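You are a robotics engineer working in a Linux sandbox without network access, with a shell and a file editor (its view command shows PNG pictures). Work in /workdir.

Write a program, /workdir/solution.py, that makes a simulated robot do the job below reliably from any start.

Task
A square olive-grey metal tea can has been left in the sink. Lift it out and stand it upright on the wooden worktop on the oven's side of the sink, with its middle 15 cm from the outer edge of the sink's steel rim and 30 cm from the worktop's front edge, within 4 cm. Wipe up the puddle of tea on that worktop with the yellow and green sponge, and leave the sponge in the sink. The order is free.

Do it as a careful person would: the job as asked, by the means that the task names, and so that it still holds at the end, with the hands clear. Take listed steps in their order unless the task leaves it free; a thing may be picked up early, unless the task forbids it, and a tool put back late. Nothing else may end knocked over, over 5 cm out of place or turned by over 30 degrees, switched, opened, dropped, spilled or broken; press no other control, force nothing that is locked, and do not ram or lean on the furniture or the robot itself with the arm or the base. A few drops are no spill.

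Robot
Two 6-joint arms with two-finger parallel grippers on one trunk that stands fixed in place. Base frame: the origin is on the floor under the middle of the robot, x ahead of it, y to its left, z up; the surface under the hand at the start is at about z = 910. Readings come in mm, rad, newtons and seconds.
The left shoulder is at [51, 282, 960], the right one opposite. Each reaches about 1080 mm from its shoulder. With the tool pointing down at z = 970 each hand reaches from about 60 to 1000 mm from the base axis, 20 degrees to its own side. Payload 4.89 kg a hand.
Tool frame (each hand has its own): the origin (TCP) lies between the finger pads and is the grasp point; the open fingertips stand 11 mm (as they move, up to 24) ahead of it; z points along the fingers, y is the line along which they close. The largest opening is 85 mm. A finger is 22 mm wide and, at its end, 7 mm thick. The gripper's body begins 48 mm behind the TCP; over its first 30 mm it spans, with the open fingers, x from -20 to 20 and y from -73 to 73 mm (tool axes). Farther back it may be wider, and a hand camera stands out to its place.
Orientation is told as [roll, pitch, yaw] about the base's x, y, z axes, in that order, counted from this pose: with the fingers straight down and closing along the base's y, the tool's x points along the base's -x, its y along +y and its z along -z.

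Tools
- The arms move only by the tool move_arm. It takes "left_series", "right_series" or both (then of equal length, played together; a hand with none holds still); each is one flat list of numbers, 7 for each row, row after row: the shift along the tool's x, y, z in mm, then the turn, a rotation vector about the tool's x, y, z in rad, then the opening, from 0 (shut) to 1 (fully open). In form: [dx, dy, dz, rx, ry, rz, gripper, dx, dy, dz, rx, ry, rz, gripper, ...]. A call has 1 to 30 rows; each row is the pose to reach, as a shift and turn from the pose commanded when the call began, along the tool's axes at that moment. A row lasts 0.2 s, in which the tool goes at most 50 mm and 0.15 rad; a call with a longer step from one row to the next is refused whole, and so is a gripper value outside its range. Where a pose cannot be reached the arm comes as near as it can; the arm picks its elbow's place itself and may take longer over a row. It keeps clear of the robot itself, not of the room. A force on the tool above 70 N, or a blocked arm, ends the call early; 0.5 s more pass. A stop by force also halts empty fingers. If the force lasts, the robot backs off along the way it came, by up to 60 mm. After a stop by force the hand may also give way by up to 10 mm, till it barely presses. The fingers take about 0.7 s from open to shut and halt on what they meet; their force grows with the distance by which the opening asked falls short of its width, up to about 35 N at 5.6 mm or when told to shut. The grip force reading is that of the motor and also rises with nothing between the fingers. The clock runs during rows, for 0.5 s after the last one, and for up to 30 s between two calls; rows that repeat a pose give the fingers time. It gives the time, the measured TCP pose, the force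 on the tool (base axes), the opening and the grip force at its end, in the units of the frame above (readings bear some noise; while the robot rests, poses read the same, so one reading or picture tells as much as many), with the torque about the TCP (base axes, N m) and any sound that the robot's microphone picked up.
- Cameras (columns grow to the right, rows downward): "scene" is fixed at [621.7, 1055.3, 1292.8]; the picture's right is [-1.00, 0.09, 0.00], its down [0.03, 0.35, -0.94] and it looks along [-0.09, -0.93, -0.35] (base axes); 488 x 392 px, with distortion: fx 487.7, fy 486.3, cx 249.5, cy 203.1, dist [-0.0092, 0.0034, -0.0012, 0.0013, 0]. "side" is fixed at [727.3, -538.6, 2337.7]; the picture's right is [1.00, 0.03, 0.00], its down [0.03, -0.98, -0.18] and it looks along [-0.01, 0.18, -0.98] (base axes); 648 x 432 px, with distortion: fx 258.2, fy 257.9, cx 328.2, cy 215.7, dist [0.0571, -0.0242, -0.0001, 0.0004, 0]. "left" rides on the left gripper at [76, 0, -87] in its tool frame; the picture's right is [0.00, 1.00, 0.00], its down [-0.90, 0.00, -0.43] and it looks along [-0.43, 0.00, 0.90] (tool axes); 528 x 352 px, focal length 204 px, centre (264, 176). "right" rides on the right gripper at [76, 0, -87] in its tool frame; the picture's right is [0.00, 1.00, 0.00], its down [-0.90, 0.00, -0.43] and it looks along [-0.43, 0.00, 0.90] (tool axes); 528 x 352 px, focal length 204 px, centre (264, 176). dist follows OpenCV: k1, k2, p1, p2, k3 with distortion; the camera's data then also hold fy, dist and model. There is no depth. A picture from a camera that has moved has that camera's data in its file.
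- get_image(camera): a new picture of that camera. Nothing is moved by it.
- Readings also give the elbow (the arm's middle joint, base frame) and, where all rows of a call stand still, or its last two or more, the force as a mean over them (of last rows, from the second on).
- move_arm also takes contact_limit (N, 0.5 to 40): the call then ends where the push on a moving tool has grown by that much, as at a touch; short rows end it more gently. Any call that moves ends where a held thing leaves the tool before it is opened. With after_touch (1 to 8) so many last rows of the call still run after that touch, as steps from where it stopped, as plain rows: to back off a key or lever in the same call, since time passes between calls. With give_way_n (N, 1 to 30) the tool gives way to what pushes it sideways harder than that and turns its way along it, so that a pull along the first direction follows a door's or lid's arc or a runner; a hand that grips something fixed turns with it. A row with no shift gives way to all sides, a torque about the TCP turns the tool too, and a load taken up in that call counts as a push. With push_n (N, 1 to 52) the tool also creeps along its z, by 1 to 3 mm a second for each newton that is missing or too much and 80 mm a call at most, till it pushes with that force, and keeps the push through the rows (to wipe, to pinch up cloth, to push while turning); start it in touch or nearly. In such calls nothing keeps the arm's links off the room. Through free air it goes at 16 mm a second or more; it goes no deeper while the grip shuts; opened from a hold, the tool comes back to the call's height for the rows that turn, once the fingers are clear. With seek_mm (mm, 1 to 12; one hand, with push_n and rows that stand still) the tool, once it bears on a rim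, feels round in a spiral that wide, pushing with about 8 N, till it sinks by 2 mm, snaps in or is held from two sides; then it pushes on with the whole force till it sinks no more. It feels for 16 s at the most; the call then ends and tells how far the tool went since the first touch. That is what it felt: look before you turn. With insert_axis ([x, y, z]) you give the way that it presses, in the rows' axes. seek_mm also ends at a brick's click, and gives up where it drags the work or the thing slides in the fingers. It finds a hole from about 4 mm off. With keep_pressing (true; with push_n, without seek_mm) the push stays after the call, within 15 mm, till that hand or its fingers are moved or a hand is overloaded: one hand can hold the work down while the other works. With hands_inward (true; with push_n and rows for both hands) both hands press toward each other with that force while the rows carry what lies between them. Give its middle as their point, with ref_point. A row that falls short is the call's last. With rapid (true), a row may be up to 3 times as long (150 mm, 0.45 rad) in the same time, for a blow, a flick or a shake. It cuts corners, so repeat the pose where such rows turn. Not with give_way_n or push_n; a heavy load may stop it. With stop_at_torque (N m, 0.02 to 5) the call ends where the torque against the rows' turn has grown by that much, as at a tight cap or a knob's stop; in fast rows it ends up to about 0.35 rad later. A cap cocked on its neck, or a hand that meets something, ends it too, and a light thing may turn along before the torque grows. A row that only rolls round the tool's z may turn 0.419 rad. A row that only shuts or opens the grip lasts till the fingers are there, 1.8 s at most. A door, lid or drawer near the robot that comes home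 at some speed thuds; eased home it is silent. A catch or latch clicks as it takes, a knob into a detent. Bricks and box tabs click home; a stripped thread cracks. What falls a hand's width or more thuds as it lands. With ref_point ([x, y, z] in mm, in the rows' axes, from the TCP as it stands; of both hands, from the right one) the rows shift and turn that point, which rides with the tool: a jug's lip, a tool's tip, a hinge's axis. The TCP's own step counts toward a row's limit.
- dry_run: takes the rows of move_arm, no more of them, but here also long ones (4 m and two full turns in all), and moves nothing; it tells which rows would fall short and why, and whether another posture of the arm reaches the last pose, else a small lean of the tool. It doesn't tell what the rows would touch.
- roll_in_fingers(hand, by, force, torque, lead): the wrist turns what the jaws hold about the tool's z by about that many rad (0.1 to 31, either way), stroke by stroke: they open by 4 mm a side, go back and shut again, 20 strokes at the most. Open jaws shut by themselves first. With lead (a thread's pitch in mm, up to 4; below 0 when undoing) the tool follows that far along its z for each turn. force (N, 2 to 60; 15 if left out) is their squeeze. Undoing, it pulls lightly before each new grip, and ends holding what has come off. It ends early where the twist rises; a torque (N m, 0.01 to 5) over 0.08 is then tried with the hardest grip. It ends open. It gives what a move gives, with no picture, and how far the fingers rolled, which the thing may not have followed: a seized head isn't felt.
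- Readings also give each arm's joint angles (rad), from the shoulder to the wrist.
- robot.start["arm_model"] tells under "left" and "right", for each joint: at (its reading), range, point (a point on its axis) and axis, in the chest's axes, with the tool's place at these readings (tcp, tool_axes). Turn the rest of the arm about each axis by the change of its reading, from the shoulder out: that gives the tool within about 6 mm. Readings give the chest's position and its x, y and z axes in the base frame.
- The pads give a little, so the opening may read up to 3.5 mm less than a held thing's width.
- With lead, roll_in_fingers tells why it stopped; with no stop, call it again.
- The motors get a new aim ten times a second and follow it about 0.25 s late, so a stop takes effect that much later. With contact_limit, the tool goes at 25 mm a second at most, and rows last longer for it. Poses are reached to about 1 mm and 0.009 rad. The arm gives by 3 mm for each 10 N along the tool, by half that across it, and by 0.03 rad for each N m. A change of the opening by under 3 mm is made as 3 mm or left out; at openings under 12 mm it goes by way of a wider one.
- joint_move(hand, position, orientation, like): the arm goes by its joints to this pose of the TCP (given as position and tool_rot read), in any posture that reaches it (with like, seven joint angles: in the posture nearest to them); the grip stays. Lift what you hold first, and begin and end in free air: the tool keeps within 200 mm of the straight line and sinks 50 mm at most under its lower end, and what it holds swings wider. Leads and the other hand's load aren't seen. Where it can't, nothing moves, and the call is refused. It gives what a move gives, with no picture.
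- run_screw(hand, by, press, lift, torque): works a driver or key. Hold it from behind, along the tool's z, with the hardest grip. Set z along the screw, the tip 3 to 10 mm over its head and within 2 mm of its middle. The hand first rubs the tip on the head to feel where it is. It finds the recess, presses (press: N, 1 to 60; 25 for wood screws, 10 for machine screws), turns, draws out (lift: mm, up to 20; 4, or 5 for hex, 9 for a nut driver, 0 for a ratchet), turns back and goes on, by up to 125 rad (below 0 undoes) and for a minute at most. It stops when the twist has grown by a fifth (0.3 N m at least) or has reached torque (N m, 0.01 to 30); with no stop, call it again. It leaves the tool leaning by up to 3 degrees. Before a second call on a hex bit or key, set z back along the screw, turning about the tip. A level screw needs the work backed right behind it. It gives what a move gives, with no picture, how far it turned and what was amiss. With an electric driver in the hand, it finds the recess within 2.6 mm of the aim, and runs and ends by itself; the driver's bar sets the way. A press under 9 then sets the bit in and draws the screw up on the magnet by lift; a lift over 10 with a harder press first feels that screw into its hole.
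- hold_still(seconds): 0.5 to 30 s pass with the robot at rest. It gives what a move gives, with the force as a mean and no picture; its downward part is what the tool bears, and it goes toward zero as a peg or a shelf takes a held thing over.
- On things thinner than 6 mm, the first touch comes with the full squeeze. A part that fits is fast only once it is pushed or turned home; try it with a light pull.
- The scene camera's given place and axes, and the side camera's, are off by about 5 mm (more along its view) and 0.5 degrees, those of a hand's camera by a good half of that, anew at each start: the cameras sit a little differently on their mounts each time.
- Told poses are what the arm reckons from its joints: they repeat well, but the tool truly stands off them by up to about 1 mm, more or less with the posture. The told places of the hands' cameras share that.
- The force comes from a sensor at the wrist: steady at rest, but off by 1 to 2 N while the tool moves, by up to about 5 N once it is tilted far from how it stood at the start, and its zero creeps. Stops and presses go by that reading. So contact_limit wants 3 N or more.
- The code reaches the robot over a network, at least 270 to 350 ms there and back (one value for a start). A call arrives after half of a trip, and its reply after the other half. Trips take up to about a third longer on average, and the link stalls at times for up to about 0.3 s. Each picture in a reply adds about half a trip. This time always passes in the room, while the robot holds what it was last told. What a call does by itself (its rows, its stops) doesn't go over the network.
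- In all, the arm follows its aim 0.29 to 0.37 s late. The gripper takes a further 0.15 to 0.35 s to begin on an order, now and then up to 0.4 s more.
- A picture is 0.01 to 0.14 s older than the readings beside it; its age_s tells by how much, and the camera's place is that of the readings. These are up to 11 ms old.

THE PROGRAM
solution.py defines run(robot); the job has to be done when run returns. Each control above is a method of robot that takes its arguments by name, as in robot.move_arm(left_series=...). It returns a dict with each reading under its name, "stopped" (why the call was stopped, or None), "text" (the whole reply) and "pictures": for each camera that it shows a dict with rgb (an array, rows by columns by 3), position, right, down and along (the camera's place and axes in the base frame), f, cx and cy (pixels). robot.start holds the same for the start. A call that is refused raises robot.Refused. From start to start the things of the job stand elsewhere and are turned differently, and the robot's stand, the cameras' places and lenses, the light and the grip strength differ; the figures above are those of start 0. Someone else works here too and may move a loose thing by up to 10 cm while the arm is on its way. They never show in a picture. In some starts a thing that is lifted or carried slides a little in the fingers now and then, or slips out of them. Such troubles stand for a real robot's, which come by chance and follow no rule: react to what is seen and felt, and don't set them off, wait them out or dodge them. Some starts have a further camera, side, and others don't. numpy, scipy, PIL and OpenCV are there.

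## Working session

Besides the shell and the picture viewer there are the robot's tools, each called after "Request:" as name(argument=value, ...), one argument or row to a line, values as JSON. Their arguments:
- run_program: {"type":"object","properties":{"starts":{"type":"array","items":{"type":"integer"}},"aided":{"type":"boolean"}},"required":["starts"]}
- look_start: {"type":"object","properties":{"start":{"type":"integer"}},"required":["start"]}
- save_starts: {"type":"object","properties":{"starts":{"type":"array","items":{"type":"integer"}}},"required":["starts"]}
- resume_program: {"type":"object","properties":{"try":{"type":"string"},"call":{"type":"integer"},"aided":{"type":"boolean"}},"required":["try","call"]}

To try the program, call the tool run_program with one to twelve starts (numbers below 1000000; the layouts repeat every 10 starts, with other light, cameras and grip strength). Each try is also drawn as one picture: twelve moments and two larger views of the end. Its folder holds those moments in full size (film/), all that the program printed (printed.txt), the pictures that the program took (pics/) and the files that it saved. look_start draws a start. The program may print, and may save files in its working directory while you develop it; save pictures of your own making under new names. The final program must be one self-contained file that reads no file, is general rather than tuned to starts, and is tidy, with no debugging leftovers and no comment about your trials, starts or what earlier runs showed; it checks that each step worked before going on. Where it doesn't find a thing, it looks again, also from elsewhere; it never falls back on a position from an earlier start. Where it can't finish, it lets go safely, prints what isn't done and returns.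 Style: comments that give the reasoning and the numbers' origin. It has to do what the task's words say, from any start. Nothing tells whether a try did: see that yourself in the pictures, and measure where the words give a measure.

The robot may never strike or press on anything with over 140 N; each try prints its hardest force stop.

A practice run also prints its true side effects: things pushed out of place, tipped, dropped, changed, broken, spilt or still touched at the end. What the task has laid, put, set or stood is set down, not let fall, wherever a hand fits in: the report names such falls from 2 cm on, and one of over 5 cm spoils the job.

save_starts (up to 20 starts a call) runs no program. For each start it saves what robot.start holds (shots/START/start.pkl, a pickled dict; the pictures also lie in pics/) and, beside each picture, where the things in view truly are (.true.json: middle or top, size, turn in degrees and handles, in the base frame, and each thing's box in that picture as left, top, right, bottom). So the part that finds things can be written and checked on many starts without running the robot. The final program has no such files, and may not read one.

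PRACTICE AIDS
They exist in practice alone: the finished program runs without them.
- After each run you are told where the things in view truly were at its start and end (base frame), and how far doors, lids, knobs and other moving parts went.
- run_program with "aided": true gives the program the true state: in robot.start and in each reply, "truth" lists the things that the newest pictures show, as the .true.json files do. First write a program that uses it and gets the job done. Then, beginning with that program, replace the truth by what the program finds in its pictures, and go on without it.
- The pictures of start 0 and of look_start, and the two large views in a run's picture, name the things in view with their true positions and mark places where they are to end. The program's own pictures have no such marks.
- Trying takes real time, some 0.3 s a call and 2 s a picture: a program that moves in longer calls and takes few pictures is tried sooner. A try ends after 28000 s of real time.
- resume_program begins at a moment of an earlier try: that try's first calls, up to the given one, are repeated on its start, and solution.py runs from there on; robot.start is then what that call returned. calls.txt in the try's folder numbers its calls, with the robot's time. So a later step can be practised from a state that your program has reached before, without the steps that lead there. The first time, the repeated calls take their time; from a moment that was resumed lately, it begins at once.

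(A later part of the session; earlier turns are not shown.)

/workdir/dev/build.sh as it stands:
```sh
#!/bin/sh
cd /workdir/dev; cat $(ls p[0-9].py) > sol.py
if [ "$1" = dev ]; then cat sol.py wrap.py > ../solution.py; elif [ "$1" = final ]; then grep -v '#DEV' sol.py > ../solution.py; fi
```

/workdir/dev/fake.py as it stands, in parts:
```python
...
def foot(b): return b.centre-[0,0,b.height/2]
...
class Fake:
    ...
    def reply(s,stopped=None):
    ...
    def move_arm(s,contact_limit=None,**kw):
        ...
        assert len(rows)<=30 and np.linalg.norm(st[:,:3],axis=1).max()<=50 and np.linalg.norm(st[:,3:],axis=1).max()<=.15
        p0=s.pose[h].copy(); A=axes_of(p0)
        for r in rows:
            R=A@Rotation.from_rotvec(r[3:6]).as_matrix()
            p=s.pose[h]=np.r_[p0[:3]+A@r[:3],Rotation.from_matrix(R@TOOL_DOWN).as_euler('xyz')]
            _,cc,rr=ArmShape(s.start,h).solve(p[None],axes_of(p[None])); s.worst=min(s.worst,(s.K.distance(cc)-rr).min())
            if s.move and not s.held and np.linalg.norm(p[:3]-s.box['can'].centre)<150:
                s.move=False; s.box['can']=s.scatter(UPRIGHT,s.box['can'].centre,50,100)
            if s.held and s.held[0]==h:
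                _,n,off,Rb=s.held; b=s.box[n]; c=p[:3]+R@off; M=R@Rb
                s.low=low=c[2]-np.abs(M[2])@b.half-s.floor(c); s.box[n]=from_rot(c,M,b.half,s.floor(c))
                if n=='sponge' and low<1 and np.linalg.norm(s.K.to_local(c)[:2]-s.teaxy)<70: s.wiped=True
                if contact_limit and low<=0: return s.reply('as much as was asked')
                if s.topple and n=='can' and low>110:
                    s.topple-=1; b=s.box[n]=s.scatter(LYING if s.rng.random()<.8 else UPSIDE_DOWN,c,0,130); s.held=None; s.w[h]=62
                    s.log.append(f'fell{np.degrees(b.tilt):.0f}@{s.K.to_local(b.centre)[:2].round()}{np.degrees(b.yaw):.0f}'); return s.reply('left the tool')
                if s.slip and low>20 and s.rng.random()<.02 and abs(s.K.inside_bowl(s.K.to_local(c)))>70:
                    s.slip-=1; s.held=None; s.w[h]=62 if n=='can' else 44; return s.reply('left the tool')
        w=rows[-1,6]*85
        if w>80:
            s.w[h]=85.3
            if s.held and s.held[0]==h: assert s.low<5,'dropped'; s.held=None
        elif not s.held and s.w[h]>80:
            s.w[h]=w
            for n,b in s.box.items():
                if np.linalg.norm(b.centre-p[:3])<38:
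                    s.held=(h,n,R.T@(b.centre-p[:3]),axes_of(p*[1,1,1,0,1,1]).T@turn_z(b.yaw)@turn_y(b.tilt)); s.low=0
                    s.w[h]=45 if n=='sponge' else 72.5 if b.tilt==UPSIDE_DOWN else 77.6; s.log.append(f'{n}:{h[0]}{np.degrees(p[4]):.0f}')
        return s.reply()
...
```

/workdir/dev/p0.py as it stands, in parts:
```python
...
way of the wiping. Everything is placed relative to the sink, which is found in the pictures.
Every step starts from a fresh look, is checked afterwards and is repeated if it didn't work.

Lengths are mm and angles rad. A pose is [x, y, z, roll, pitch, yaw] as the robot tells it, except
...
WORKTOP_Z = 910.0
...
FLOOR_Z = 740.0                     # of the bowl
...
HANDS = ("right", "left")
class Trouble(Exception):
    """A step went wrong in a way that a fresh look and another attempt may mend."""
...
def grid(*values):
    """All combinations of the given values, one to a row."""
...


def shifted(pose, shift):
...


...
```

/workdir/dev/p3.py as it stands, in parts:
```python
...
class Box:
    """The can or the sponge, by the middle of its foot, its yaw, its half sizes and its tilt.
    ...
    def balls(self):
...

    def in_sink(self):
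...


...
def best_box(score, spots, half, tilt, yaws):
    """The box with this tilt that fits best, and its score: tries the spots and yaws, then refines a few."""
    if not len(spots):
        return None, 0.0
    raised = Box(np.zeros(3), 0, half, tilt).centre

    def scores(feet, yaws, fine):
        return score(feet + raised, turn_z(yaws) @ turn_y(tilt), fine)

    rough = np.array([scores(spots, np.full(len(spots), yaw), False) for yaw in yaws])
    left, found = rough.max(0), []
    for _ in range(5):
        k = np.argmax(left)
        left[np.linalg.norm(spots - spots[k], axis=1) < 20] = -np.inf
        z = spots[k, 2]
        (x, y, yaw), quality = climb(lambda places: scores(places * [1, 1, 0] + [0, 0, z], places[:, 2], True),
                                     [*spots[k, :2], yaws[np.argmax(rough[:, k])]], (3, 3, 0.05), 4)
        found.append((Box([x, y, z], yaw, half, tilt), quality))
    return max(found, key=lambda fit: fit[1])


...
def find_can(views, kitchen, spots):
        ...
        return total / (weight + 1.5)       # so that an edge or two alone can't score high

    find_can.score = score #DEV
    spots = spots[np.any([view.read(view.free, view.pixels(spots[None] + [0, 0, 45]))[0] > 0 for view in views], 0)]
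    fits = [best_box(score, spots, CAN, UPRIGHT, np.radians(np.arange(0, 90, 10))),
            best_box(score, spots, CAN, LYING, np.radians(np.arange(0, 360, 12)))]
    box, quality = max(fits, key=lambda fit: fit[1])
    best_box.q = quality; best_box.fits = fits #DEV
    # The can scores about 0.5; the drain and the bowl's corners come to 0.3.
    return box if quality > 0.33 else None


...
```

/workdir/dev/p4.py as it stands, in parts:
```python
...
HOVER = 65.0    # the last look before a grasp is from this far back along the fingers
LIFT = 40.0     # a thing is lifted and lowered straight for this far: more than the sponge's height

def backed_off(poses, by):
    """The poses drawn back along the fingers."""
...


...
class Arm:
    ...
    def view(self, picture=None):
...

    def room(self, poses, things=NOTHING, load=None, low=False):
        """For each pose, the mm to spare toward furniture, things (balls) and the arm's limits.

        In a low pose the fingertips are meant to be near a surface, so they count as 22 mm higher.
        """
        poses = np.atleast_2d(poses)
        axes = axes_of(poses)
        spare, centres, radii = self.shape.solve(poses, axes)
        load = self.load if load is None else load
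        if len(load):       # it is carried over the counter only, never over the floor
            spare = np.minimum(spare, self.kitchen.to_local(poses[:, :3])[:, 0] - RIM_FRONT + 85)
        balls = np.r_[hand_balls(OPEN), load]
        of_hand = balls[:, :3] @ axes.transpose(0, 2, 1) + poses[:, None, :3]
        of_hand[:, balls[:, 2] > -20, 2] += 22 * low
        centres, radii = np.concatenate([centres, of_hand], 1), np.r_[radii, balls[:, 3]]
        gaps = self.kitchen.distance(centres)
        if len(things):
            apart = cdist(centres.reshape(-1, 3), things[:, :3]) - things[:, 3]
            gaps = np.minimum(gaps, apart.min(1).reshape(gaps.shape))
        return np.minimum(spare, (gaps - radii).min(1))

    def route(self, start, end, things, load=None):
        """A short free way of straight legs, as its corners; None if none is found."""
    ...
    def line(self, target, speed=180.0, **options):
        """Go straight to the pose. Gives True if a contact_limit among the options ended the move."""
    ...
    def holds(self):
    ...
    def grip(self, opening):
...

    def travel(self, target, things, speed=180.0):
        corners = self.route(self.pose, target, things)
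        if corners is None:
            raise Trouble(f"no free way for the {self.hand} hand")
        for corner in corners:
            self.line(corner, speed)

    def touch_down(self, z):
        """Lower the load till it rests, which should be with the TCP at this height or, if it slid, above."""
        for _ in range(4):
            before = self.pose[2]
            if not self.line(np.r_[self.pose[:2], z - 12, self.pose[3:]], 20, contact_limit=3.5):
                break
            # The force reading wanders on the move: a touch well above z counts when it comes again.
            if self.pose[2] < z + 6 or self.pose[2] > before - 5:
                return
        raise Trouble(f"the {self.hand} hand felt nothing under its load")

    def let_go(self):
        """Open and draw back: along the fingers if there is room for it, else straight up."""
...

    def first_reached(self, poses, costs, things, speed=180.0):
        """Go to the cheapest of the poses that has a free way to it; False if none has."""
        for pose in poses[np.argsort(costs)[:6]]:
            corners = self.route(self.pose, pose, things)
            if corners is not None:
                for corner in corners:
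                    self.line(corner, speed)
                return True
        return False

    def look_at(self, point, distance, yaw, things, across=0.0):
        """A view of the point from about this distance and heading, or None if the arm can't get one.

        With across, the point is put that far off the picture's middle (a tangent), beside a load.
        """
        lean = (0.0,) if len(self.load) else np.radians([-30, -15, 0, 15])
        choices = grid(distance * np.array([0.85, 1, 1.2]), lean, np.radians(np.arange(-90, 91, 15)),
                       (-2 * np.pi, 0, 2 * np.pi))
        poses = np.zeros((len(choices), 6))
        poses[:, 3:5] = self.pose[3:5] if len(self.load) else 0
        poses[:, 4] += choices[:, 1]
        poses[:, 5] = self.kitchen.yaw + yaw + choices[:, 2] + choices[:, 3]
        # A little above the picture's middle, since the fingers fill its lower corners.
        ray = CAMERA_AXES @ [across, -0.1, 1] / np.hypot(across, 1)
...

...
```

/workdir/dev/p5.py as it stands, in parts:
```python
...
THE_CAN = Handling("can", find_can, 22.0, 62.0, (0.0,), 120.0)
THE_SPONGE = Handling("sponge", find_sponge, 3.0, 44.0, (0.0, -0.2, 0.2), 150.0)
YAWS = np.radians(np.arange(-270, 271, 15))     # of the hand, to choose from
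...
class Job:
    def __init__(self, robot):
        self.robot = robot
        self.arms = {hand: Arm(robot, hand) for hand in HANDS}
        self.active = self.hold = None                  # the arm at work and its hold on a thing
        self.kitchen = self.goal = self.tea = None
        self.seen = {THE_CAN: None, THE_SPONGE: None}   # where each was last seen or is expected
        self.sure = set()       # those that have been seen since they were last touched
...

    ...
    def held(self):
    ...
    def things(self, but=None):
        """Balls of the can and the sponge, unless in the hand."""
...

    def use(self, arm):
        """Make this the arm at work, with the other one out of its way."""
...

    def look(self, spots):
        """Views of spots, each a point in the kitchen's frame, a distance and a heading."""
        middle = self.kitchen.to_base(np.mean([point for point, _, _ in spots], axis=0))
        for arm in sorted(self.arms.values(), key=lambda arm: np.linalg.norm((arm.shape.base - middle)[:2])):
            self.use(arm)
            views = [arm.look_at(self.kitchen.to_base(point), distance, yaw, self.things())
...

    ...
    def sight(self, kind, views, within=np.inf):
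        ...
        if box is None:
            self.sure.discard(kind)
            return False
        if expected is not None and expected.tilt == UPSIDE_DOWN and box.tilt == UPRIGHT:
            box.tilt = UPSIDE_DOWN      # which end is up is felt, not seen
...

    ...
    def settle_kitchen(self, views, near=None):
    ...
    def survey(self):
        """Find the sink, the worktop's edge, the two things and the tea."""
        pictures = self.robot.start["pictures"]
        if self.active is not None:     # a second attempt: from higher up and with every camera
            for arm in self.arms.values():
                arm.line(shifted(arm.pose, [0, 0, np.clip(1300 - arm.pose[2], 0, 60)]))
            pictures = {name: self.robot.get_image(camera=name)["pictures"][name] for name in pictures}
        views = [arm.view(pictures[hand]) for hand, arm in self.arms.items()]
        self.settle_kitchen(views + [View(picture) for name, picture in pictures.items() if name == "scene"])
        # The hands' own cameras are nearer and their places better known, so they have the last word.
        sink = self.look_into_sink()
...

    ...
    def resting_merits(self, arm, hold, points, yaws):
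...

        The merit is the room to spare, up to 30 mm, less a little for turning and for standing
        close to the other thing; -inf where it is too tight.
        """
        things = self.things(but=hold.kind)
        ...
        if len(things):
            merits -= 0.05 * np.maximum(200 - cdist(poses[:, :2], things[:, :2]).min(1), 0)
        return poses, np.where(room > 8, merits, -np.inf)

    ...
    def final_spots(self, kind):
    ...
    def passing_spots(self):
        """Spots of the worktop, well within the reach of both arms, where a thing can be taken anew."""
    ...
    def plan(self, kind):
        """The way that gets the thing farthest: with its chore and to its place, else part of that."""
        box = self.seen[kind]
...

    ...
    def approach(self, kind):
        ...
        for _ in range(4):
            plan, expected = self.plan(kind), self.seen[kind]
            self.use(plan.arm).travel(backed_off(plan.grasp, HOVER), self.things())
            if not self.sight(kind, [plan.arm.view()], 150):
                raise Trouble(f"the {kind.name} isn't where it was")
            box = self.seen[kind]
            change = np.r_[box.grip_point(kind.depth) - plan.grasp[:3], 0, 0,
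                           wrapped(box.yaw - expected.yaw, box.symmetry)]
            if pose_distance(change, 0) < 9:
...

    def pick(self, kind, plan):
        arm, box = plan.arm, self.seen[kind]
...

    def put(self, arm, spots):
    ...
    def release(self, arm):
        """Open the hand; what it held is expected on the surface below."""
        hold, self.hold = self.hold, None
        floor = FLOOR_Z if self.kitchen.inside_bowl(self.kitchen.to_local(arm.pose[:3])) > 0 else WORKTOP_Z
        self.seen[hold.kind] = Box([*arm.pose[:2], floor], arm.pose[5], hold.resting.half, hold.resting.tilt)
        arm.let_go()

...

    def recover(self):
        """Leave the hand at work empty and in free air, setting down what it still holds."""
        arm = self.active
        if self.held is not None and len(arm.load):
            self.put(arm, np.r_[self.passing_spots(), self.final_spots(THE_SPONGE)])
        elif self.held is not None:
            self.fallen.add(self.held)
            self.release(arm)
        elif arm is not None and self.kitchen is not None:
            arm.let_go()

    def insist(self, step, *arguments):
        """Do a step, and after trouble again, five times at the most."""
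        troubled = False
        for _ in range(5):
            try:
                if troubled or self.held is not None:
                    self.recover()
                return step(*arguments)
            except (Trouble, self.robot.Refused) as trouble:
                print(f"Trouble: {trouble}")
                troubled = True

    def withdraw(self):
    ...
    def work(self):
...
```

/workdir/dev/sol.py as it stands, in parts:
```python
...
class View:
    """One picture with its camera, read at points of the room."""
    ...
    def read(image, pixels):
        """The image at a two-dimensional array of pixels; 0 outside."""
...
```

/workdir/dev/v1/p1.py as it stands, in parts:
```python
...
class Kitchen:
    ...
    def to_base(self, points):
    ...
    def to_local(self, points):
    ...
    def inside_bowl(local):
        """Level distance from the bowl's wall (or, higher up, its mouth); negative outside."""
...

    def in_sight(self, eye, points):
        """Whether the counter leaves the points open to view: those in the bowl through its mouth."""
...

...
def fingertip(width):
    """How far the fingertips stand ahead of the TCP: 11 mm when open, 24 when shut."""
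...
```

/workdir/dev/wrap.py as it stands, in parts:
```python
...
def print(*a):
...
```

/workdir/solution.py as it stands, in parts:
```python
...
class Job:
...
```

```bash
cd /workdir/dev; mkdir -p v2; cp p?.py v2/; python - <<'EOF'
def sub(f,*pairs):
    s=open(f).read()
    for a,b in pairs:
        assert s.count(a)==1,(f,a,s.count(a))
        s=s.replace(a,b)
    open(f,'w').write(s)

sub('p0.py',('''Every step starts from a fresh look, is checked afterwards and is repeated if it didn't work.
''','''Every step starts from a fresh look, is checked afterwards and is repeated if it didn't work. A thing
that slips is looked for and taken again, and a can that has toppled is tipped back onto its foot.
'''))

sub('p1.py',('''    def in_sight(self, eye, points):''','''    def surface_under(self, point):
        return FLOOR_Z if self.inside_bowl(self.to_local(point)) > 0 else WORKTOP_Z

    def in_sight(self, eye, points):'''))

sub('p3.py',('''    # The can scores about 0.5; the drain and the bowl's corners come to 0.3.
    return box if quality > 0.33 else None''','''    # The can scores 0.4 to 0.65; the drain and the bowl's corners seldom pass 0.3.
    return box if quality > 0.34 else None'''))

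sub('p4.py',('''LIFT = 40.0     # a thing is lifted and lowered straight for this far: more than the sponge's height''',
'''LIFT = 50.0     # a thing is lifted and lowered straight for this far: more than it can slide in the pads'''),
('''        of_hand[:, balls[:, 2] > -20, 2] += 22 * low
''','''        of_hand[:, balls[:, 2] > -20, 2] += 22 * low
        of_hand[:, len(balls) - len(load):, 2] -= 15    # with the margin, as far as a load can slide down
'''),
('''    def travel(self, target, things, speed=180.0):
        corners = self.route(self.pose, target, things)
        if corners is None:
            raise Trouble(f"no free way for the {self.hand} hand")
        for corner in corners:
            self.line(corner, speed)
''','''    def first_reached(self, poses, costs, things, speed=180.0):
        """Go to the cheapest of the poses that has a free way to it; False if none has."""
        for pose in poses[np.argsort(costs)[:6]]:
            corners = self.route(self.pose, pose, things)
            if corners is not None:
                for corner in corners:
                    self.line(corner, speed)
                return True
        return False

    def travel(self, target, things, speed=180.0):
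        if not self.first_reached(target[None], [0], things, speed):
            raise Trouble(f"no free way for the {self.hand} hand")
'''),
('''    def first_reached(self, poses, costs, things, speed=180.0):
        """Go to the cheapest of the poses that has a free way to it; False if none has."""
        for pose in poses[np.argsort(costs)[:6]]:
            corners = self.route(self.pose, pose, things)
            if corners is not None:
                for corner in corners:
                    self.line(corner, speed)
                return True
        return False

    def look_at''','''    def look_at'''),
('''        """Lower the load till it rests, which should be with the TCP at this height or, if it slid, above."""''',
'''        """Lower till something bears, which should be with the TCP at this height or, if a load slid, above."""'''),
('''felt nothing under its load")''','''felt nothing under it")'''),
)

sub('p5.py',
('''        self.active = self.hold = None                  # the arm at work and its hold on a thing
''','''        self.active = self.hold = None                  # the arm at work and its hold on a thing
        self.unused_pictures = robot.start["pictures"]
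'''),
('''        pictures = self.robot.start["pictures"]
        if self.active is not None:     # a second attempt: from higher up and with every camera
            for arm in self.arms.values():
                arm.line(shifted(arm.pose, [0, 0, np.clip(1300 - arm.pose[2], 0, 60)]))
            pictures = {name: self.robot.get_image(camera=name)["pictures"][name] for name in pictures}
        views = [arm.view(pictures[hand]) for hand, arm in self.arms.items()]
        self.settle_kitchen(views + [View(picture) for name, picture in pictures.items() if name == "scene"])
''','''        pictures, self.unused_pictures = self.unused_pictures, None
        if pictures is None:    # a further attempt: from higher up, though not above the window sill
            for arm in self.arms.values():
                arm.line(shifted(arm.pose, [0, 0, np.clip(1300 - arm.pose[2], 0, 60)]))
            pictures = {name: self.robot.get_image(camera=name)["pictures"][name] for name in (*HANDS, "scene")}
        views = [arm.view(pictures[hand]) for hand, arm in self.arms.items()]
        self.settle_kitchen(views + [View(pictures["scene"])])
'''),
('''        middle = self.kitchen.to_base(np.mean([point for point, _, _ in spots], axis=0))
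        for arm in sorted(self.arms.values(), key=lambda arm: np.linalg.norm((arm.shape.base - middle)[:2])):
''','''        for arm in self.nearest_first(self.kitchen.to_base(np.mean([point for point, _, _ in spots], axis=0))):
'''),
('''    def use(self, arm):''','''    def nearest_first(self, point):
        return sorted(self.arms.values(), key=lambda arm: np.linalg.norm((arm.shape.base - point)[:2]))

    def use(self, arm):'''),
('''        The merit is the room to spare, up to 30 mm, less a little for turning and for standing
        close to the other thing; -inf where it is too tight.
''','''        The merit is the room to spare, up to 30 mm, less a little for turning and for standing
        close to the other thing or to its way to the can's place; -inf where it is too tight.
'''),
('''            merits -= 0.05 * np.maximum(200 - cdist(poses[:, :2], things[:, :2]).min(1), 0)
''','''            way = np.linspace(things[:, :2].mean(0), self.goal[:2], 8)
            merits -= 0.05 * np.maximum(240 - cdist(poses[:, :2], way).min(1), 0)
'''),
('''        """The way that gets the thing farthest: with its chore and to its place, else part of that."""''',
'''        """The way that gets the thing farthest: with its chore and to its place, else part of that, or None."""'''),
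('''        self.sure.discard(kind)
        raise Trouble(f"neither hand can get at the {kind.name}")
''','''        return None
'''),
('''            plan, expected = self.plan(kind), self.seen[kind]
''','''            plan, expected = self.plan(kind), self.seen[kind]
            if plan is None:
                self.sure.discard(kind)
                if kind is THE_CAN and expected.in_sink():
                    self.draw_from_wall(expected)
                raise Trouble(f"neither hand could get at the {kind.name}")
'''),
('''    def pick(self, kind, plan):''','''    def draw_from_wall(self, can):
        """Slide the can toward the bowl's middle, with shut fingers on its top, to make room beside it."""
        inward = (self.kitchen.origin - can.centre) * [1, 1, 0]
        inward *= 50 / max(np.linalg.norm(inward), 50)
        angles = grid((0,), np.radians([-30, -15, 0, 15, 30]), YAWS)
        poses = backed_off(np.c_[np.tile(can.centre + [0, 0, can.height / 2], (len(angles), 1)), angles], fingertip(0))
        for arm in self.nearest_first(can.centre):
            room = np.min([arm.room(shifted(poses, shift)) for shift in ([0, 0, 0], inward, [0, 0, LIFT])], axis=0)
            costs = 20 * np.abs(angles[:, 1]) + 2 * np.abs(angles[:, 2] - arm.pose[5]) - np.minimum(room, 30)
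            if self.use(arm).first_reached(shifted(poses[room > 4], [0, 0, LIFT]), costs[room > 4], self.things()):
                arm.grip(0)
                arm.touch_down(arm.pose[2] - LIFT)
                arm.line(shifted(arm.pose, inward - [0, 0, 1.5]), 40)   # the arm gives 3 mm for 10 N
                arm.line(shifted(arm.pose, [0, 0, LIFT]), 60)
                return

    def pick(self, kind, plan):'''),
('''        floor = FLOOR_Z if self.kitchen.inside_bowl(self.kitchen.to_local(arm.pose[:3])) > 0 else WORKTOP_Z
        self.seen[hold.kind] = Box([*arm.pose[:2], floor], arm.pose[5], hold.resting.half, hold.resting.tilt)
''','''        foot = [*arm.pose[:2], self.kitchen.surface_under(arm.pose[:3])]
        self.seen[hold.kind] = Box(foot, arm.pose[5], hold.resting.half, hold.resting.tilt)
'''),
('''    def recover(self):
        """Leave the hand at work empty and in free air, setting down what it still holds."""
        arm = self.active
        if self.held is not None and len(arm.load):
            self.put(arm, np.r_[self.passing_spots(), self.final_spots(THE_SPONGE)])
        elif self.held is not None:
            self.fallen.add(self.held)
            self.release(arm)
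        elif arm is not None and self.kitchen is not None:
            arm.let_go()

    def insist(self, step, *arguments):
        """Do a step, and after trouble again, five times at the most."""
        troubled = False
        for _ in range(5):
            try:
                if troubled or self.held is not None:
                    self.recover()
                return step(*arguments)
            except (Trouble, self.robot.Refused) as trouble:
                print(f"Trouble: {trouble}")
                troubled = True
''','''    def recover(self, last_resort):
        """Leave the hand at work empty and in free air, setting down what it still holds."""
        arm = self.active
        if self.held is None:
            if arm is not None and self.kitchen is not None:
                arm.let_go()
        elif not len(arm.load):
            self.fallen.add(self.held)
            self.release(arm)
        elif last_resort:       # straight down onto whatever is there
            z = self.kitchen.surface_under(arm.pose[:3]) + self.hold.offset[2]
            arm.line(np.r_[arm.pose[:2], z, arm.pose[3:]], 20, contact_limit=6)
            self.release(arm)
        else:
            self.put(arm, np.r_[self.passing_spots(), self.final_spots(THE_SPONGE)])

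    def insist(self, step, *arguments):
        """Do a step, and after trouble again, five times at the most."""
        failed_recoveries = 0
        for attempt in range(5):
            try:
                if attempt or self.held is not None:
                    failed_recoveries += 1
                    self.recover(last_resort=failed_recoveries > 2)
                    failed_recoveries = 0
                return step(*arguments)
            except (Trouble, self.robot.Refused) as trouble:
                print(f"Trouble: {trouble}")
'''),
)
EOF
./build.sh; export OMP_NUM_THREADS=1 OPENBLAS_NUM_THREADS=1
sed -i "s/return f'{\"ok\" if ok else \"FAIL\"} {F.t:.0f}s/return f'{\"ok\" if ok else \"FAIL\"} {K.to_local(F.box[\"sponge\"].centre)[:2].round()} {F.t:.0f}s/" fake.py
(python fake.py plain 0 5 & python fake.py plain 5 10; wait) | sort -n; grep -n "n\b.*call\|DROP" ../runs/012_start8/log.txt | head; grep -n -B3 -A12 "lost what" ../runs/012_start8/log.txt | cut -c1-170 | head -40
```

```text
0 ok [29. 81.] 132s cpu 9 sponge:l-10 can:l0 links 28 The job is done.
1 ok [ -61. -121.] 136s cpu 5 sponge:r10 can:l0 links 24 The job is done.
2 ok [ -33. -119.] 138s cpu 7 sponge:r0 can:l0 links 17 The job is done.
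3 ok [-57.  76.] 157s cpu 14 sponge:r0 sponge:l10 can:l-20 links 26 The job is done.
4 ok [  92. -118.] 137s cpu 13 sponge:l-10 can:l-10 links 25 The job is done.
5 ok [91. -2.] 140s cpu 9 sponge:l-20 can:l-10 links 34 The job is done.
6 ok [ -92. -121.] 138s cpu 5 sponge:r0 can:l-30 links 8 The job is done.
7 ok [ -62. -120.] 135s cpu 5 sponge:r10 can:l-20 links 28 The job is done.
8 ok [93. 80.] 125s cpu 5 sponge:r-20 can:r30 links 8 The job is done.
9 ok [ -91. -119.] 142s cpu 7 sponge:r-10 can:l-30 links 25 The job is done.
48-  #41 t104.6 right 9r [648.8, -419.2, 877.4] [-0.002, 0.347, 0.208] F [0.1, 0.6, -1.0] w 77.7 28.7  
49-  #42 t106.4 right 4r [659.7, -444.8, 956.3] [-0.002, 0.346, 0.217] F [0.3, 1.2, 0.2] w 85.3 0.0  
50-  #43 get_image {'camera': 'right'}
51:Trouble: the right hand has lost what it held
52-  #44 t108.2 right 1r [659.7, -444.8, 956.3] [-0.002, 0.347, 0.217] F [0.4, 1.0, 0.0] w 85.3 0.1  
53-  #45 t110.4 right 6r [681.8, -439.9, 1017.9] [-0.002, 0.347, 0.217] F [0.5, 0.8, 0.5] w 85.3 0.0  
54-  #46 t112.5 right 5r [616.6, -469.1, 1049.5] [0.0, -0.002, 0.506] F [-0.1, -0.2, -0.1] w 85.3 0.0  
55-  #47 get_image {'camera': 'right'}
56-  #48 t116.0 right 10r [616.3, -421.3, 1049.6] [-0.003, 0.007, -0.494] F [0.4, -0.5, -0.2] w 85.3 0.2  
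57-  #49 get_image {'camera': 'right'}
58-SIGHT can q0.56 ([632.0, -349.8, 779.0], 105, 90) view 11
59-Trouble: neither hand can get at the can
60-  #50 t121.0 right 1r [616.3, -421.4, 1049.7] [-0.003, 0.007, -0.492] F [0.2, -0.3, -0.1] w 85.3 0.1  
61-  #51 t123.3 right 6r [616.5, -421.3, 1115.0] [-0.003, 0.007, -0.492] F [0.0, 0.2, -0.2] w 85.3 0.0  
62-  #52 t126.3 right 10r [588.0, -373.7, 1041.9] [0.002, -0.004, 0.503] F [-0.1, 0.6, -0.1] w 85.3 0.0  
63-  #53 get_image {'camera': 'right'}
```

```bash
cd /workdir/dev; python - <<'EOF'
def sub(f,*pairs):
    s=open(f).read()
    for a,b in pairs:
        assert s.count(a)==1,(f,a,s.count(a))
        s=s.replace(a,b)
    open(f,'w').write(s)
sub('p5.py',
('''        close to the other thing or to its way to the can's place; -inf where it is too tight.
''','''        close to the other thing; -inf where it is too tight.
'''),
('''            way = np.linspace(things[:, :2].mean(0), self.goal[:2], 8)
            merits -= 0.05 * np.maximum(240 - cdist(poses[:, :2], way).min(1), 0)
''','''            merits -= 0.05 * np.maximum(200 - cdist(poses[:, :2], things[:, :2]).min(1), 0)
'''))
sub('fake.py',
('''            if s.held and s.held[0]==h:
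                _,n,off''','''            if s.w[h]<1:
                b=s.box['can']; tip=p[:3]+24*R[:,2]
                if tip[2]<=b.centre[2]+b.height/2 and np.linalg.norm((tip-b.centre)[:2])<25:
                    if contact_limit: s.tip=tip; s.log.append('drag'); return s.reply('as much as was asked')
                    b.centre=b.centre+(tip-s.tip)*[1,1,0]; s.tip=tip
            if s.held and s.held[0]==h:
                _,n,off'''),
("            for n,b in s.box.items():\n                if np.linalg.norm(b.centre-p[:3])<38:","            for n,b in s.box.items():\n                if w and np.linalg.norm(b.centre-p[:3])<38:"))
EOF
./build.sh; export OMP_NUM_THREADS=1 OPENBLAS_NUM_THREADS=1
(python fake.py topple 0 15 & python fake.py topple 15 30; wait) | sort -n | cut -c1-260
```

```text
0 ok [  60. -121.] 204s cpu 12 sponge:l-10 can:l0 fell180@[ -42. -118.]346 can:l0 can:l-40 can:l-30 links 7 the can stands on its other end | The job is done.
1 ok [ -61. -121.] 163s cpu 7 sponge:r10 can:l0 fell90@[-78.  21.]54 can:l40 links 24 The job is done.
2 ok [ -33. -119.] 165s cpu 8 sponge:r0 can:l0 fell90@[-54.  27.]268 can:l-30 links 17 The job is done.
3 ok [-57.  76.] 218s cpu 16 sponge:r0 sponge:l10 can:l-20 fell90@[ -15. -143.]260 can:l40 can:l40 links 26 The job is done.
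4 ok [  92. -118.] 265s cpu 13 sponge:l-10 can:l-10 fell180@[-76. -72.]316 can:l0 can:l0 can:l-40 can:l0 can:l-40 links 25 the can stands on its other end | the can isn't in its place yet | The job is done.
5 ok [  89. -121.] 183s cpu 10 sponge:l-20 can:l-10 fell90@[-81. -91.]391 can:l0 can:l40 links 29 The job is done.
6 ok [ -92. -121.] 183s cpu 7 sponge:r0 can:l-30 fell90@[  73. -119.]341 can:l-20 can:l40 links 8 The job is done.
7 ok [ -59. -119.] 183s cpu 6 sponge:r-10 can:l-20 fell90@[ 21. -20.]179 can:l-10 can:l-40 links 25 The job is done.
8 ok [93. 80.] 168s cpu 5 sponge:r-20 can:r30 fell90@[-116.   62.]78 drag can:r30 links 8 neither hand could get at the can | The job is done.
9 ok [ -91. -119.] 191s cpu 8 sponge:r-10 can:l-30 fell90@[ 92. -98.]333 can:l-30 can:l30 links 25 The job is done.
10 ok [  60. -120.] 205s cpu 9 sponge:l-10 can:l0 fell180@[ -56. -113.]364 can:l0 can:l-30 can:l-30 links 5 the can stands on its other end | The job is done.
11 ok [ -60. -119.] 158s cpu 5 sponge:r10 can:l0 fell90@[11. 56.]269 can:l-40 links 24 The job is done.
12 ok [ -31. -117.] 164s cpu 7 sponge:r0 can:l0 fell90@[-71.  59.]265 can:l-30 links 11 The job is done.
13 ok [-59.  79.] 240s cpu 13 sponge:r0 sponge:l10 can:l-20 fell180@[-114. -140.]47 can:l20 can:l-40 can:l30 links 12 the can stands on its other end | The job is done.
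14 ok [  92. -121.] 182s cpu 8 sponge:l-10 can:l-10 fell90@[ 54. -24.]295 can:l-30 can:l30 links 8 The job is done.
15 ok [  90. -121.] 182s cpu 12 sponge:l-20 can:l-10 fell90@[ -74. -147.]357 can:l0 can:l40 links 29 The job is done.
16 ok [ -92. -118.] 187s cpu 8 sponge:r0 can:l-30 fell90@[  47. -148.]158 can:l0 can:l-40 links 11 The job is done.
17 ok [ -57. -120.] 159s cpu 6 sponge:r-10 can:l-20 fell90@[105. -32.]244 can:l-30 links 9 The job is done.
18 ok [87. 79.] 167s cpu 6 sponge:r-20 can:r20 fell90@[-53. -45.]356 can:r-10 can:r40 links 25 The job is done.
19 ok [ -90. -118.] 224s cpu 9 sponge:r-10 can:l-30 fell180@[ 37. -51.]246 can:l-20 can:l30 can:r-40 links 10 the can stands on its other end | The job is done.
20 ok [  90. -119.] 179s cpu 10 sponge:l-10 can:l0 fell90@[-63. -60.]29 can:l0 can:l40 links 26 The job is done.
21 ok [ -60. -119.] 162s cpu 6 sponge:r10 can:l0 fell90@[ 40. -56.]89 can:l-30 links 24 The job is done.
22 ok [ -30. -117.] 189s cpu 9 sponge:r0 can:l0 fell90@[-23.  -0.]132 can:l-10 can:l-40 links 17 The job is done.
23 ok [-61.  78.] 229s cpu 16 sponge:r0 sponge:l10 can:l-20 fell90@[-113. -130.]274 drag can:l0 can:l40 links 14 neither hand could get at the can | The job is done.
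24 ok [  90. -119.] 177s cpu 10 sponge:l-10 can:l-10 fell90@[-18. -59.]322 can:l-10 can:l30 links 25 The job is done.
25 ok [  91. -121.] 179s cpu 9 sponge:l-20 can:l-10 fell90@[ -32. -141.]315 can:l-10 can:l30 links 26 The job is done.
26 ok [ -91. -119.] 183s cpu 6 sponge:r0 can:l-30 fell90@[ 52. -95.]221 can:l-10 can:l-40 links 8 The job is done.
27 ok [ -61. -120.] 208s cpu 6 sponge:r-10 can:l-20 fell90@[66. 56.]364 drag can:l-20 can:l40 links 8 neither hand could get at the can | The job is done.
28 ok [89. 79.] 168s cpu 5 sponge:r-20 can:r30 fell90@[-21. -18.]29 can:r-10 can:r40 links 7 The job is done.
29 ok [ -90. -120.] 189s cpu 8 sponge:r-10 can:l-30 fell90@[  84. -121.]338 can:l-20 can:l30 links 24 The job is done.
```

```bash
cd /workdir/dev; cat > sab2.py <<'EOF'

_plan=Job.plan; _F=dict(left=1)
def _pl(self,kind):
    if kind is THE_CAN and kind in self.fallen and self.seen[kind].in_sink() and _F['left']:
        _F['left']=0; r=_plan(self,kind); _b.print('forced drag; plan was',r is not None); return None
    return _plan(self,kind)
Job.plan=_pl
EOF
./build.sh dev; (echo "DROPS=1; WHAT='can'; SPAN=(120,330)"; cat sab.py sab2.py) >> ../solution.py
```

```text
(no output)
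```

Request:
run_program(
  starts=[8,18,16,19,13,15],
  aided=true,
)

```text
start 8: the program ran to its end; ended at 219 s after 84 calls; force stops 0; side effects: none; picture: runs/014_start8/film.png
truly, at the start (base frame, mm): olive tea tin middle [616.0, -238.0, 787.0], turned 11.0 degrees; right kitchen unit worktop top [738.0, -1197.0, 910.0], turned -90.0 degrees; sponge middle [731.0, -1050.0, 926.0]; sink bowl inside top [743.0, -300.0, 740.0], turned -90.0 degrees; bar of soap middle [610.0, 110.0, 925.0], turned 100.0 degrees; kettle switch middle [673.0, 293.0, 948.0], turned to 0.0 degrees (shut 0.0, open 14.0); oven mode dial middle [415.0, -795.0, 806.0], turned to 0.0 degrees (shut 0.0, open 270.0)
truly, at the end (base frame, mm): olive tea tin middle [732.0, -720.0, 957.0], turned 15.0 degrees; right kitchen unit worktop top [738.0, -1197.0, 910.0], turned -90.0 degrees; sponge middle [835.0, -220.0, 756.0]; sink bowl inside top [743.0, -300.0, 740.0], turned -90.0 degrees; mug middle [570.0, 470.0, 957.0], turned 90.0 degrees
truly, parts that move: kettle switch turns from 0 (shut) to 14 (open) degrees: 0 at the start, 0 to 0 on the way, 0 at the end; oven mode dial turns from 0 (shut) to 270 (open) degrees: 0 at the start, 0 to 0 on the way, 0 at the end; tap spout turns from 0 (shut) to 60 (open) degrees: 0 at the start, 0 to 0 on the way, 0 at the end; tap lever turns from 0 (shut) to 40 (open) degrees: -0 at the start, -0 to -0 on the way, -0 at the end; oven temperature dial turns from 0 (shut) to 260 (open) degrees: 0 at the start, 0 to 0 on the way, 0 at the end; oven door turns from 0 (shut) to 88 (open) degrees: -0 at the start, -0 to -0 on the way, -0 at the end; left kitchen unit sink cupboard door turns from 0 (shut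) to 94 (open) degrees: 0 at the start, 0 to 0 on the way, 0 at the end; right kitchen unit sink cupboard door turns from 0 (shut) to 94 (open) degrees: 0 at the start, 0 to 0 on the way, 0 at the end
DROP at [ -97. -119.  887.] -> [-106.  -51.  787.] {'tilt': 0}
Trouble: the right hand has lost what it held
forced drag; plan was True
Trouble: neither hand could get at the can
The job is done.
calls 84 t 219.3 cpu 32 wipes 1 goal [ 731. -721.  910.] sinkq 0.36

start 18: the program ran to its end; ended at 252 s after 97 calls; force stops 0; side effects: none; picture: runs/014_start18/film.png
truly, at the start (base frame, mm): olive tea tin middle [616.0, -238.0, 787.0], turned 11.0 degrees; right kitchen unit worktop top [738.0, -1197.0, 910.0], turned -90.0 degrees; sponge middle [731.0, -1050.0, 926.0]; sink bowl inside top [743.0, -300.0, 740.0], turned -90.0 degrees; bar of soap middle [610.0, 110.0, 925.0], turned 100.0 degrees
truly, at the end (base frame, mm): olive tea tin middle [730.0, -717.0, 957.0], turned -60.0 degrees; right kitchen unit worktop top [738.0, -1197.0, 910.0], turned -90.0 degrees; sponge middle [834.0, -219.0, 756.0]; sink bowl inside top [743.0, -300.0, 740.0], turned -90.0 degrees; mug middle [570.0, 470.0, 957.0], turned 90.0 degrees
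truly, parts that move: tap spout turns from 0 (shut) to 60 (open) degrees: 0 at the start, 0 to 0 on the way, 0 at the end; tap lever turns from 0 (shut) to 40 (open) degrees: -0 at the start, -0 to -0 on the way, -0 at the end; oven mode dial turns from 0 (shut) to 270 (open) degrees: 0 at the start, 0 to 0 on the way, 0 at the end; oven temperature dial turns from 0 (shut) to 260 (open) degrees: 0 at the start, 0 to 0 on the way, 0 at the end; oven door turns from 0 (shut) to 88 (open) degrees: -0 at the start, -0 to -0 on the way, -0 at the end; left kitchen unit sink cupboard door turns from 0 (shut) to 94 (open) degrees: 0 at the start, 0 to 0 on the way, 0 at the end
Trouble: the right hand has lost what it held
forced drag; plan was True
Trouble: neither hand could get at the can
DROP at [-84. -23. 918.] -> [-88.  72. 787.] {'tilt': 0}
Trouble: the right hand has lost what it held
The job is done.
calls 97 t 251.7 cpu 37 wipes 1 goal [ 729. -718.  910.] sinkq 0.32

start 16: the program ran to its end; ended at 299 s after 120 calls; force stops 0; side effects: none; picture: runs/014_start16/film.png
truly, at the start (base frame, mm): olive tea tin middle [844.0, 227.0, 787.0], turned 47.0 degrees; right kitchen unit worktop top [738.0, -547.0, 910.0], turned -90.0 degrees; sponge middle [816.0, -351.0, 926.0]; sink bowl inside top [743.0, 350.0, 740.0], turned -90.0 degrees; oven mode dial middle [415.0, -145.0, 806.0], turned to 0.0 degrees (shut 0.0, open 270.0); tap spout middle [900.0, 350.0, 1182.0], turned to 0.0 degrees (shut 0.0, open 60.0)
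truly, at the end (base frame, mm): olive tea tin middle [730.0, -70.0, 957.0], turned 105.0 degrees; right kitchen unit worktop top [738.0, -547.0, 910.0], turned -90.0 degrees; sponge middle [648.0, 230.0, 756.0]; sink bowl inside top [743.0, 350.0, 740.0], turned -90.0 degrees; oven temperature dial middle [415.0, -485.0, 806.0], turned to 0.0 degrees (shut 0.0, open 260.0)
truly, parts that move: oven mode dial turns from 0 (shut) to 270 (open) degrees: 0 at the start, 0 to 0 on the way, 0 at the end; tap spout turns from 0 (shut) to 60 (open) degrees: 0 at the start, 0 to 0 on the way, 0 at the end; tap lever turns from 0 (shut) to 40 (open) degrees: -0 at the start, -0 to -0 on the way, -0 at the end; oven door turns from 0 (shut) to 88 (open) degrees: -0 at the start, -0 to -0 on the way, -0 at the end; oven temperature dial turns from 0 (shut) to 260 (open) degrees: 0 at the start, 0 to 0 on the way, 0 at the end
DROP at [   0. -201. 1038.] -> [  61. -149.  778.] {'tilt': 89}
Trouble: the left hand has lost what it held
forced drag; plan was False
Trouble: neither hand could get at the can
Trouble: the left hand has lost what it held
The can is 52 mm from where it was expected.
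Trouble: the left hand has lost what it held
The job is done.
calls 120 t 298.8 cpu 44 wipes 1 goal [728. -70. 910.] sinkq 0.27

start 19: the program ran to its end; ended at 237 s after 91 calls; force stops 0; side effects: none; picture: runs/014_start19/film.png
truly, at the start (base frame, mm): olive tea tin middle [862.0, 268.0, 787.0], turned -40.0 degrees; right kitchen unit worktop top [738.0, -597.0, 910.0], turned -90.0 degrees; sponge middle [589.0, -426.0, 926.0]; sink bowl inside top [743.0, 300.0, 740.0], turned -90.0 degrees; oven mode dial middle [415.0, -195.0, 806.0], turned to 0.0 degrees (shut 0.0, open 270.0)
truly, at the end (base frame, mm): olive tea tin middle [730.0, -121.0, 957.0], turned -45.0 degrees; right kitchen unit worktop top [738.0, -597.0, 910.0], turned -90.0 degrees; sponge middle [654.0, 176.0, 756.0]; sink bowl inside top [743.0, 300.0, 740.0], turned -90.0 degrees; oven temperature dial middle [415.0, -535.0, 806.0], turned to 0.0 degrees (shut 0.0, open 260.0)
truly, parts that move: oven mode dial turns from 0 (shut) to 270 (open) degrees: 0 at the start, 0 to 0 on the way, 0 at the end; oven temperature dial turns from 0 (shut) to 260 (open) degrees: 0 at the start, 0 to 0 on the way, 0 at the end; tap spout turns from 0 (shut) to 60 (open) degrees: 0 at the start, 0 to 0 on the way, 0 at the end; tap lever turns from 0 (shut) to 40 (open) degrees: -0 at the start, -0 to -0 on the way, -0 at the end; oven door turns from 0 (shut) to 88 (open) degrees: -0 at the start, -0 to -0 on the way, -0 at the end; right kitchen unit sink cupboard door turns from 0 (shut) to 94 (open) degrees: 0 at the start, 0 to 0 on the way, 0 at the end
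DROP at [ 93. -92. 982.] -> [109.  66. 787.] {'tilt': 0}
Trouble: the left hand has lost what it held
forced drag; plan was True
Trouble: neither hand could get at the can
The job is done.
calls 91 t 237.1 cpu 32 wipes 1 goal [ 731. -121.  910.] sinkq 0.31

start 13: the program ran to its end; ended at 269 s after 101 calls; force stops 0; side effects: none; picture: runs/014_start13/film.png
truly, at the start (base frame, mm): olive tea tin middle [632.0, 286.0, 787.0], turned 116.0 degrees; right kitchen unit worktop top [688.0, -447.0, 910.0], turned -90.0 degrees; sponge middle [617.0, -351.0, 926.0]; sink bowl inside top [693.0, 450.0, 740.0], turned -90.0 degrees; tap spout middle [850.0, 450.0, 1182.0], turned to 0.0 degrees (shut 0.0, open 60.0); tap lever middle [928.0, 390.0, 982.0], turned to -0.0 degrees (shut 0.0, open 40.0)
truly, at the end (base frame, mm): olive tea tin middle [679.0, 32.0, 957.0], turned 60.0 degrees; right kitchen unit worktop top [688.0, -447.0, 910.0], turned -90.0 degrees; sponge middle [632.0, 535.0, 756.0]; sink bowl inside top [693.0, 450.0, 740.0], turned -90.0 degrees; tea towel middle [550.0, -582.0, 913.0], its own corners [[717.0, -696.0, 911.0], [715.0, -691.0, 913.0], [708.0, -692.0, 914.0], [704.0, -692.0, 916.0]], 26% lying open; oven temperature dial middle [365.0, -385.0, 806.0], turned to 0.0 degrees (shut 0.0, open 260.0)
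truly, parts that move: tap spout turns from 0 (shut) to 60 (open) degrees: 0 at the start, 0 to 0 on the way, 0 at the end; tap lever turns from 0 (shut) to 40 (open) degrees: -0 at the start, -0 to -0 on the way, -0 at the end; oven mode dial turns from 0 (shut) to 270 (open) degrees: 0 at the start, 0 to 0 on the way, 0 at the end; oven door turns from 0 (shut) to 88 (open) degrees: -0 at the start, -0 to -0 on the way, -0 at the end; oven temperature dial turns from 0 (shut) to 260 (open) degrees: 0 at the start, 0 to 0 on the way, 0 at the end
DROP at [ -20. -219. 1039.] -> [-48. -39. 778.] {'tilt': 89}
Trouble: the left hand has lost what it held
forced drag; plan was True
Trouble: neither hand could get at the can
The job is done.
calls 101 t 268.9 cpu 39 wipes 1 goal [679.  31. 910.] sinkq 0.26

start 15: the program ran to its end; ended at 321 s after 119 calls; force stops 0; side effects: none; picture: runs/014_start15/film.png
truly, at the start (base frame, mm): olive tea tin middle [612.0, 251.0, 787.0], turned 105.0 degrees; right kitchen unit worktop top [688.0, -497.0, 910.0], turned -90.0 degrees; sponge middle [800.0, -153.0, 926.0]; sink bowl inside top [693.0, 400.0, 740.0], turned -90.0 degrees; tap spout middle [850.0, 400.0, 1182.0], turned to 0.0 degrees (shut 0.0, open 60.0); oven mode dial middle [365.0, -95.0, 806.0], turned to 0.0 degrees (shut 0.0, open 270.0)
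truly, at the end (base frame, mm): olive tea tin middle [680.0, -16.0, 957.0], turned 150.0 degrees; right kitchen unit worktop top [688.0, -497.0, 910.0], turned -90.0 degrees; sponge middle [790.0, 284.0, 756.0]; sink bowl inside top [693.0, 400.0, 740.0], turned -90.0 degrees; oven temperature dial middle [365.0, -435.0, 806.0], turned to 0.0 degrees (shut 0.0, open 260.0); tea towel middle [550.0, -632.0, 913.0], its own corners [[717.0, -746.0, 911.0], [715.0, -741.0, 913.0], [708.0, -742.0, 914.0], [704.0, -742.0, 916.0]], 26% lying open
truly, parts that move: tap spout turns from 0 (shut) to 60 (open) degrees: 0 at the start, 0 to 0 on the way, 0 at the end; oven mode dial turns from 0 (shut) to 270 (open) degrees: 0 at the start, 0 to 0 on the way, 0 at the end; oven temperature dial turns from 0 (shut) to 260 (open) degrees: 0 at the start, 0 to 0 on the way, 0 at the end; tap lever turns from 0 (shut) to 40 (open) degrees: -0 at the start, -0 to -0 on the way, -0 at the end; oven door turns from 0 (shut) to 88 (open) degrees: -0 at the start, -0 to -0 on the way, -0 at the end; right kitchen unit sink cupboard door turns from 0 (shut) to 94 (open) degrees: 0 at the start, 0 to 0 on the way, 0 at the end
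DROP at [ -51. -272. 1039.] -> [ 87. -61. 801.] {'tilt': 106}
Trouble: the left hand has lost what it held
forced drag; plan was True
Trouble: the left hand felt nothing under it
The can is 25 mm from where it was expected.
The can is 28 mm from where it was expected.
The can is 11 mm from where it was expected.
The job is done.
calls 119 t 321.3 cpu 85 wipes 1 goal [679. -16. 910.] sinkq 0.27
```

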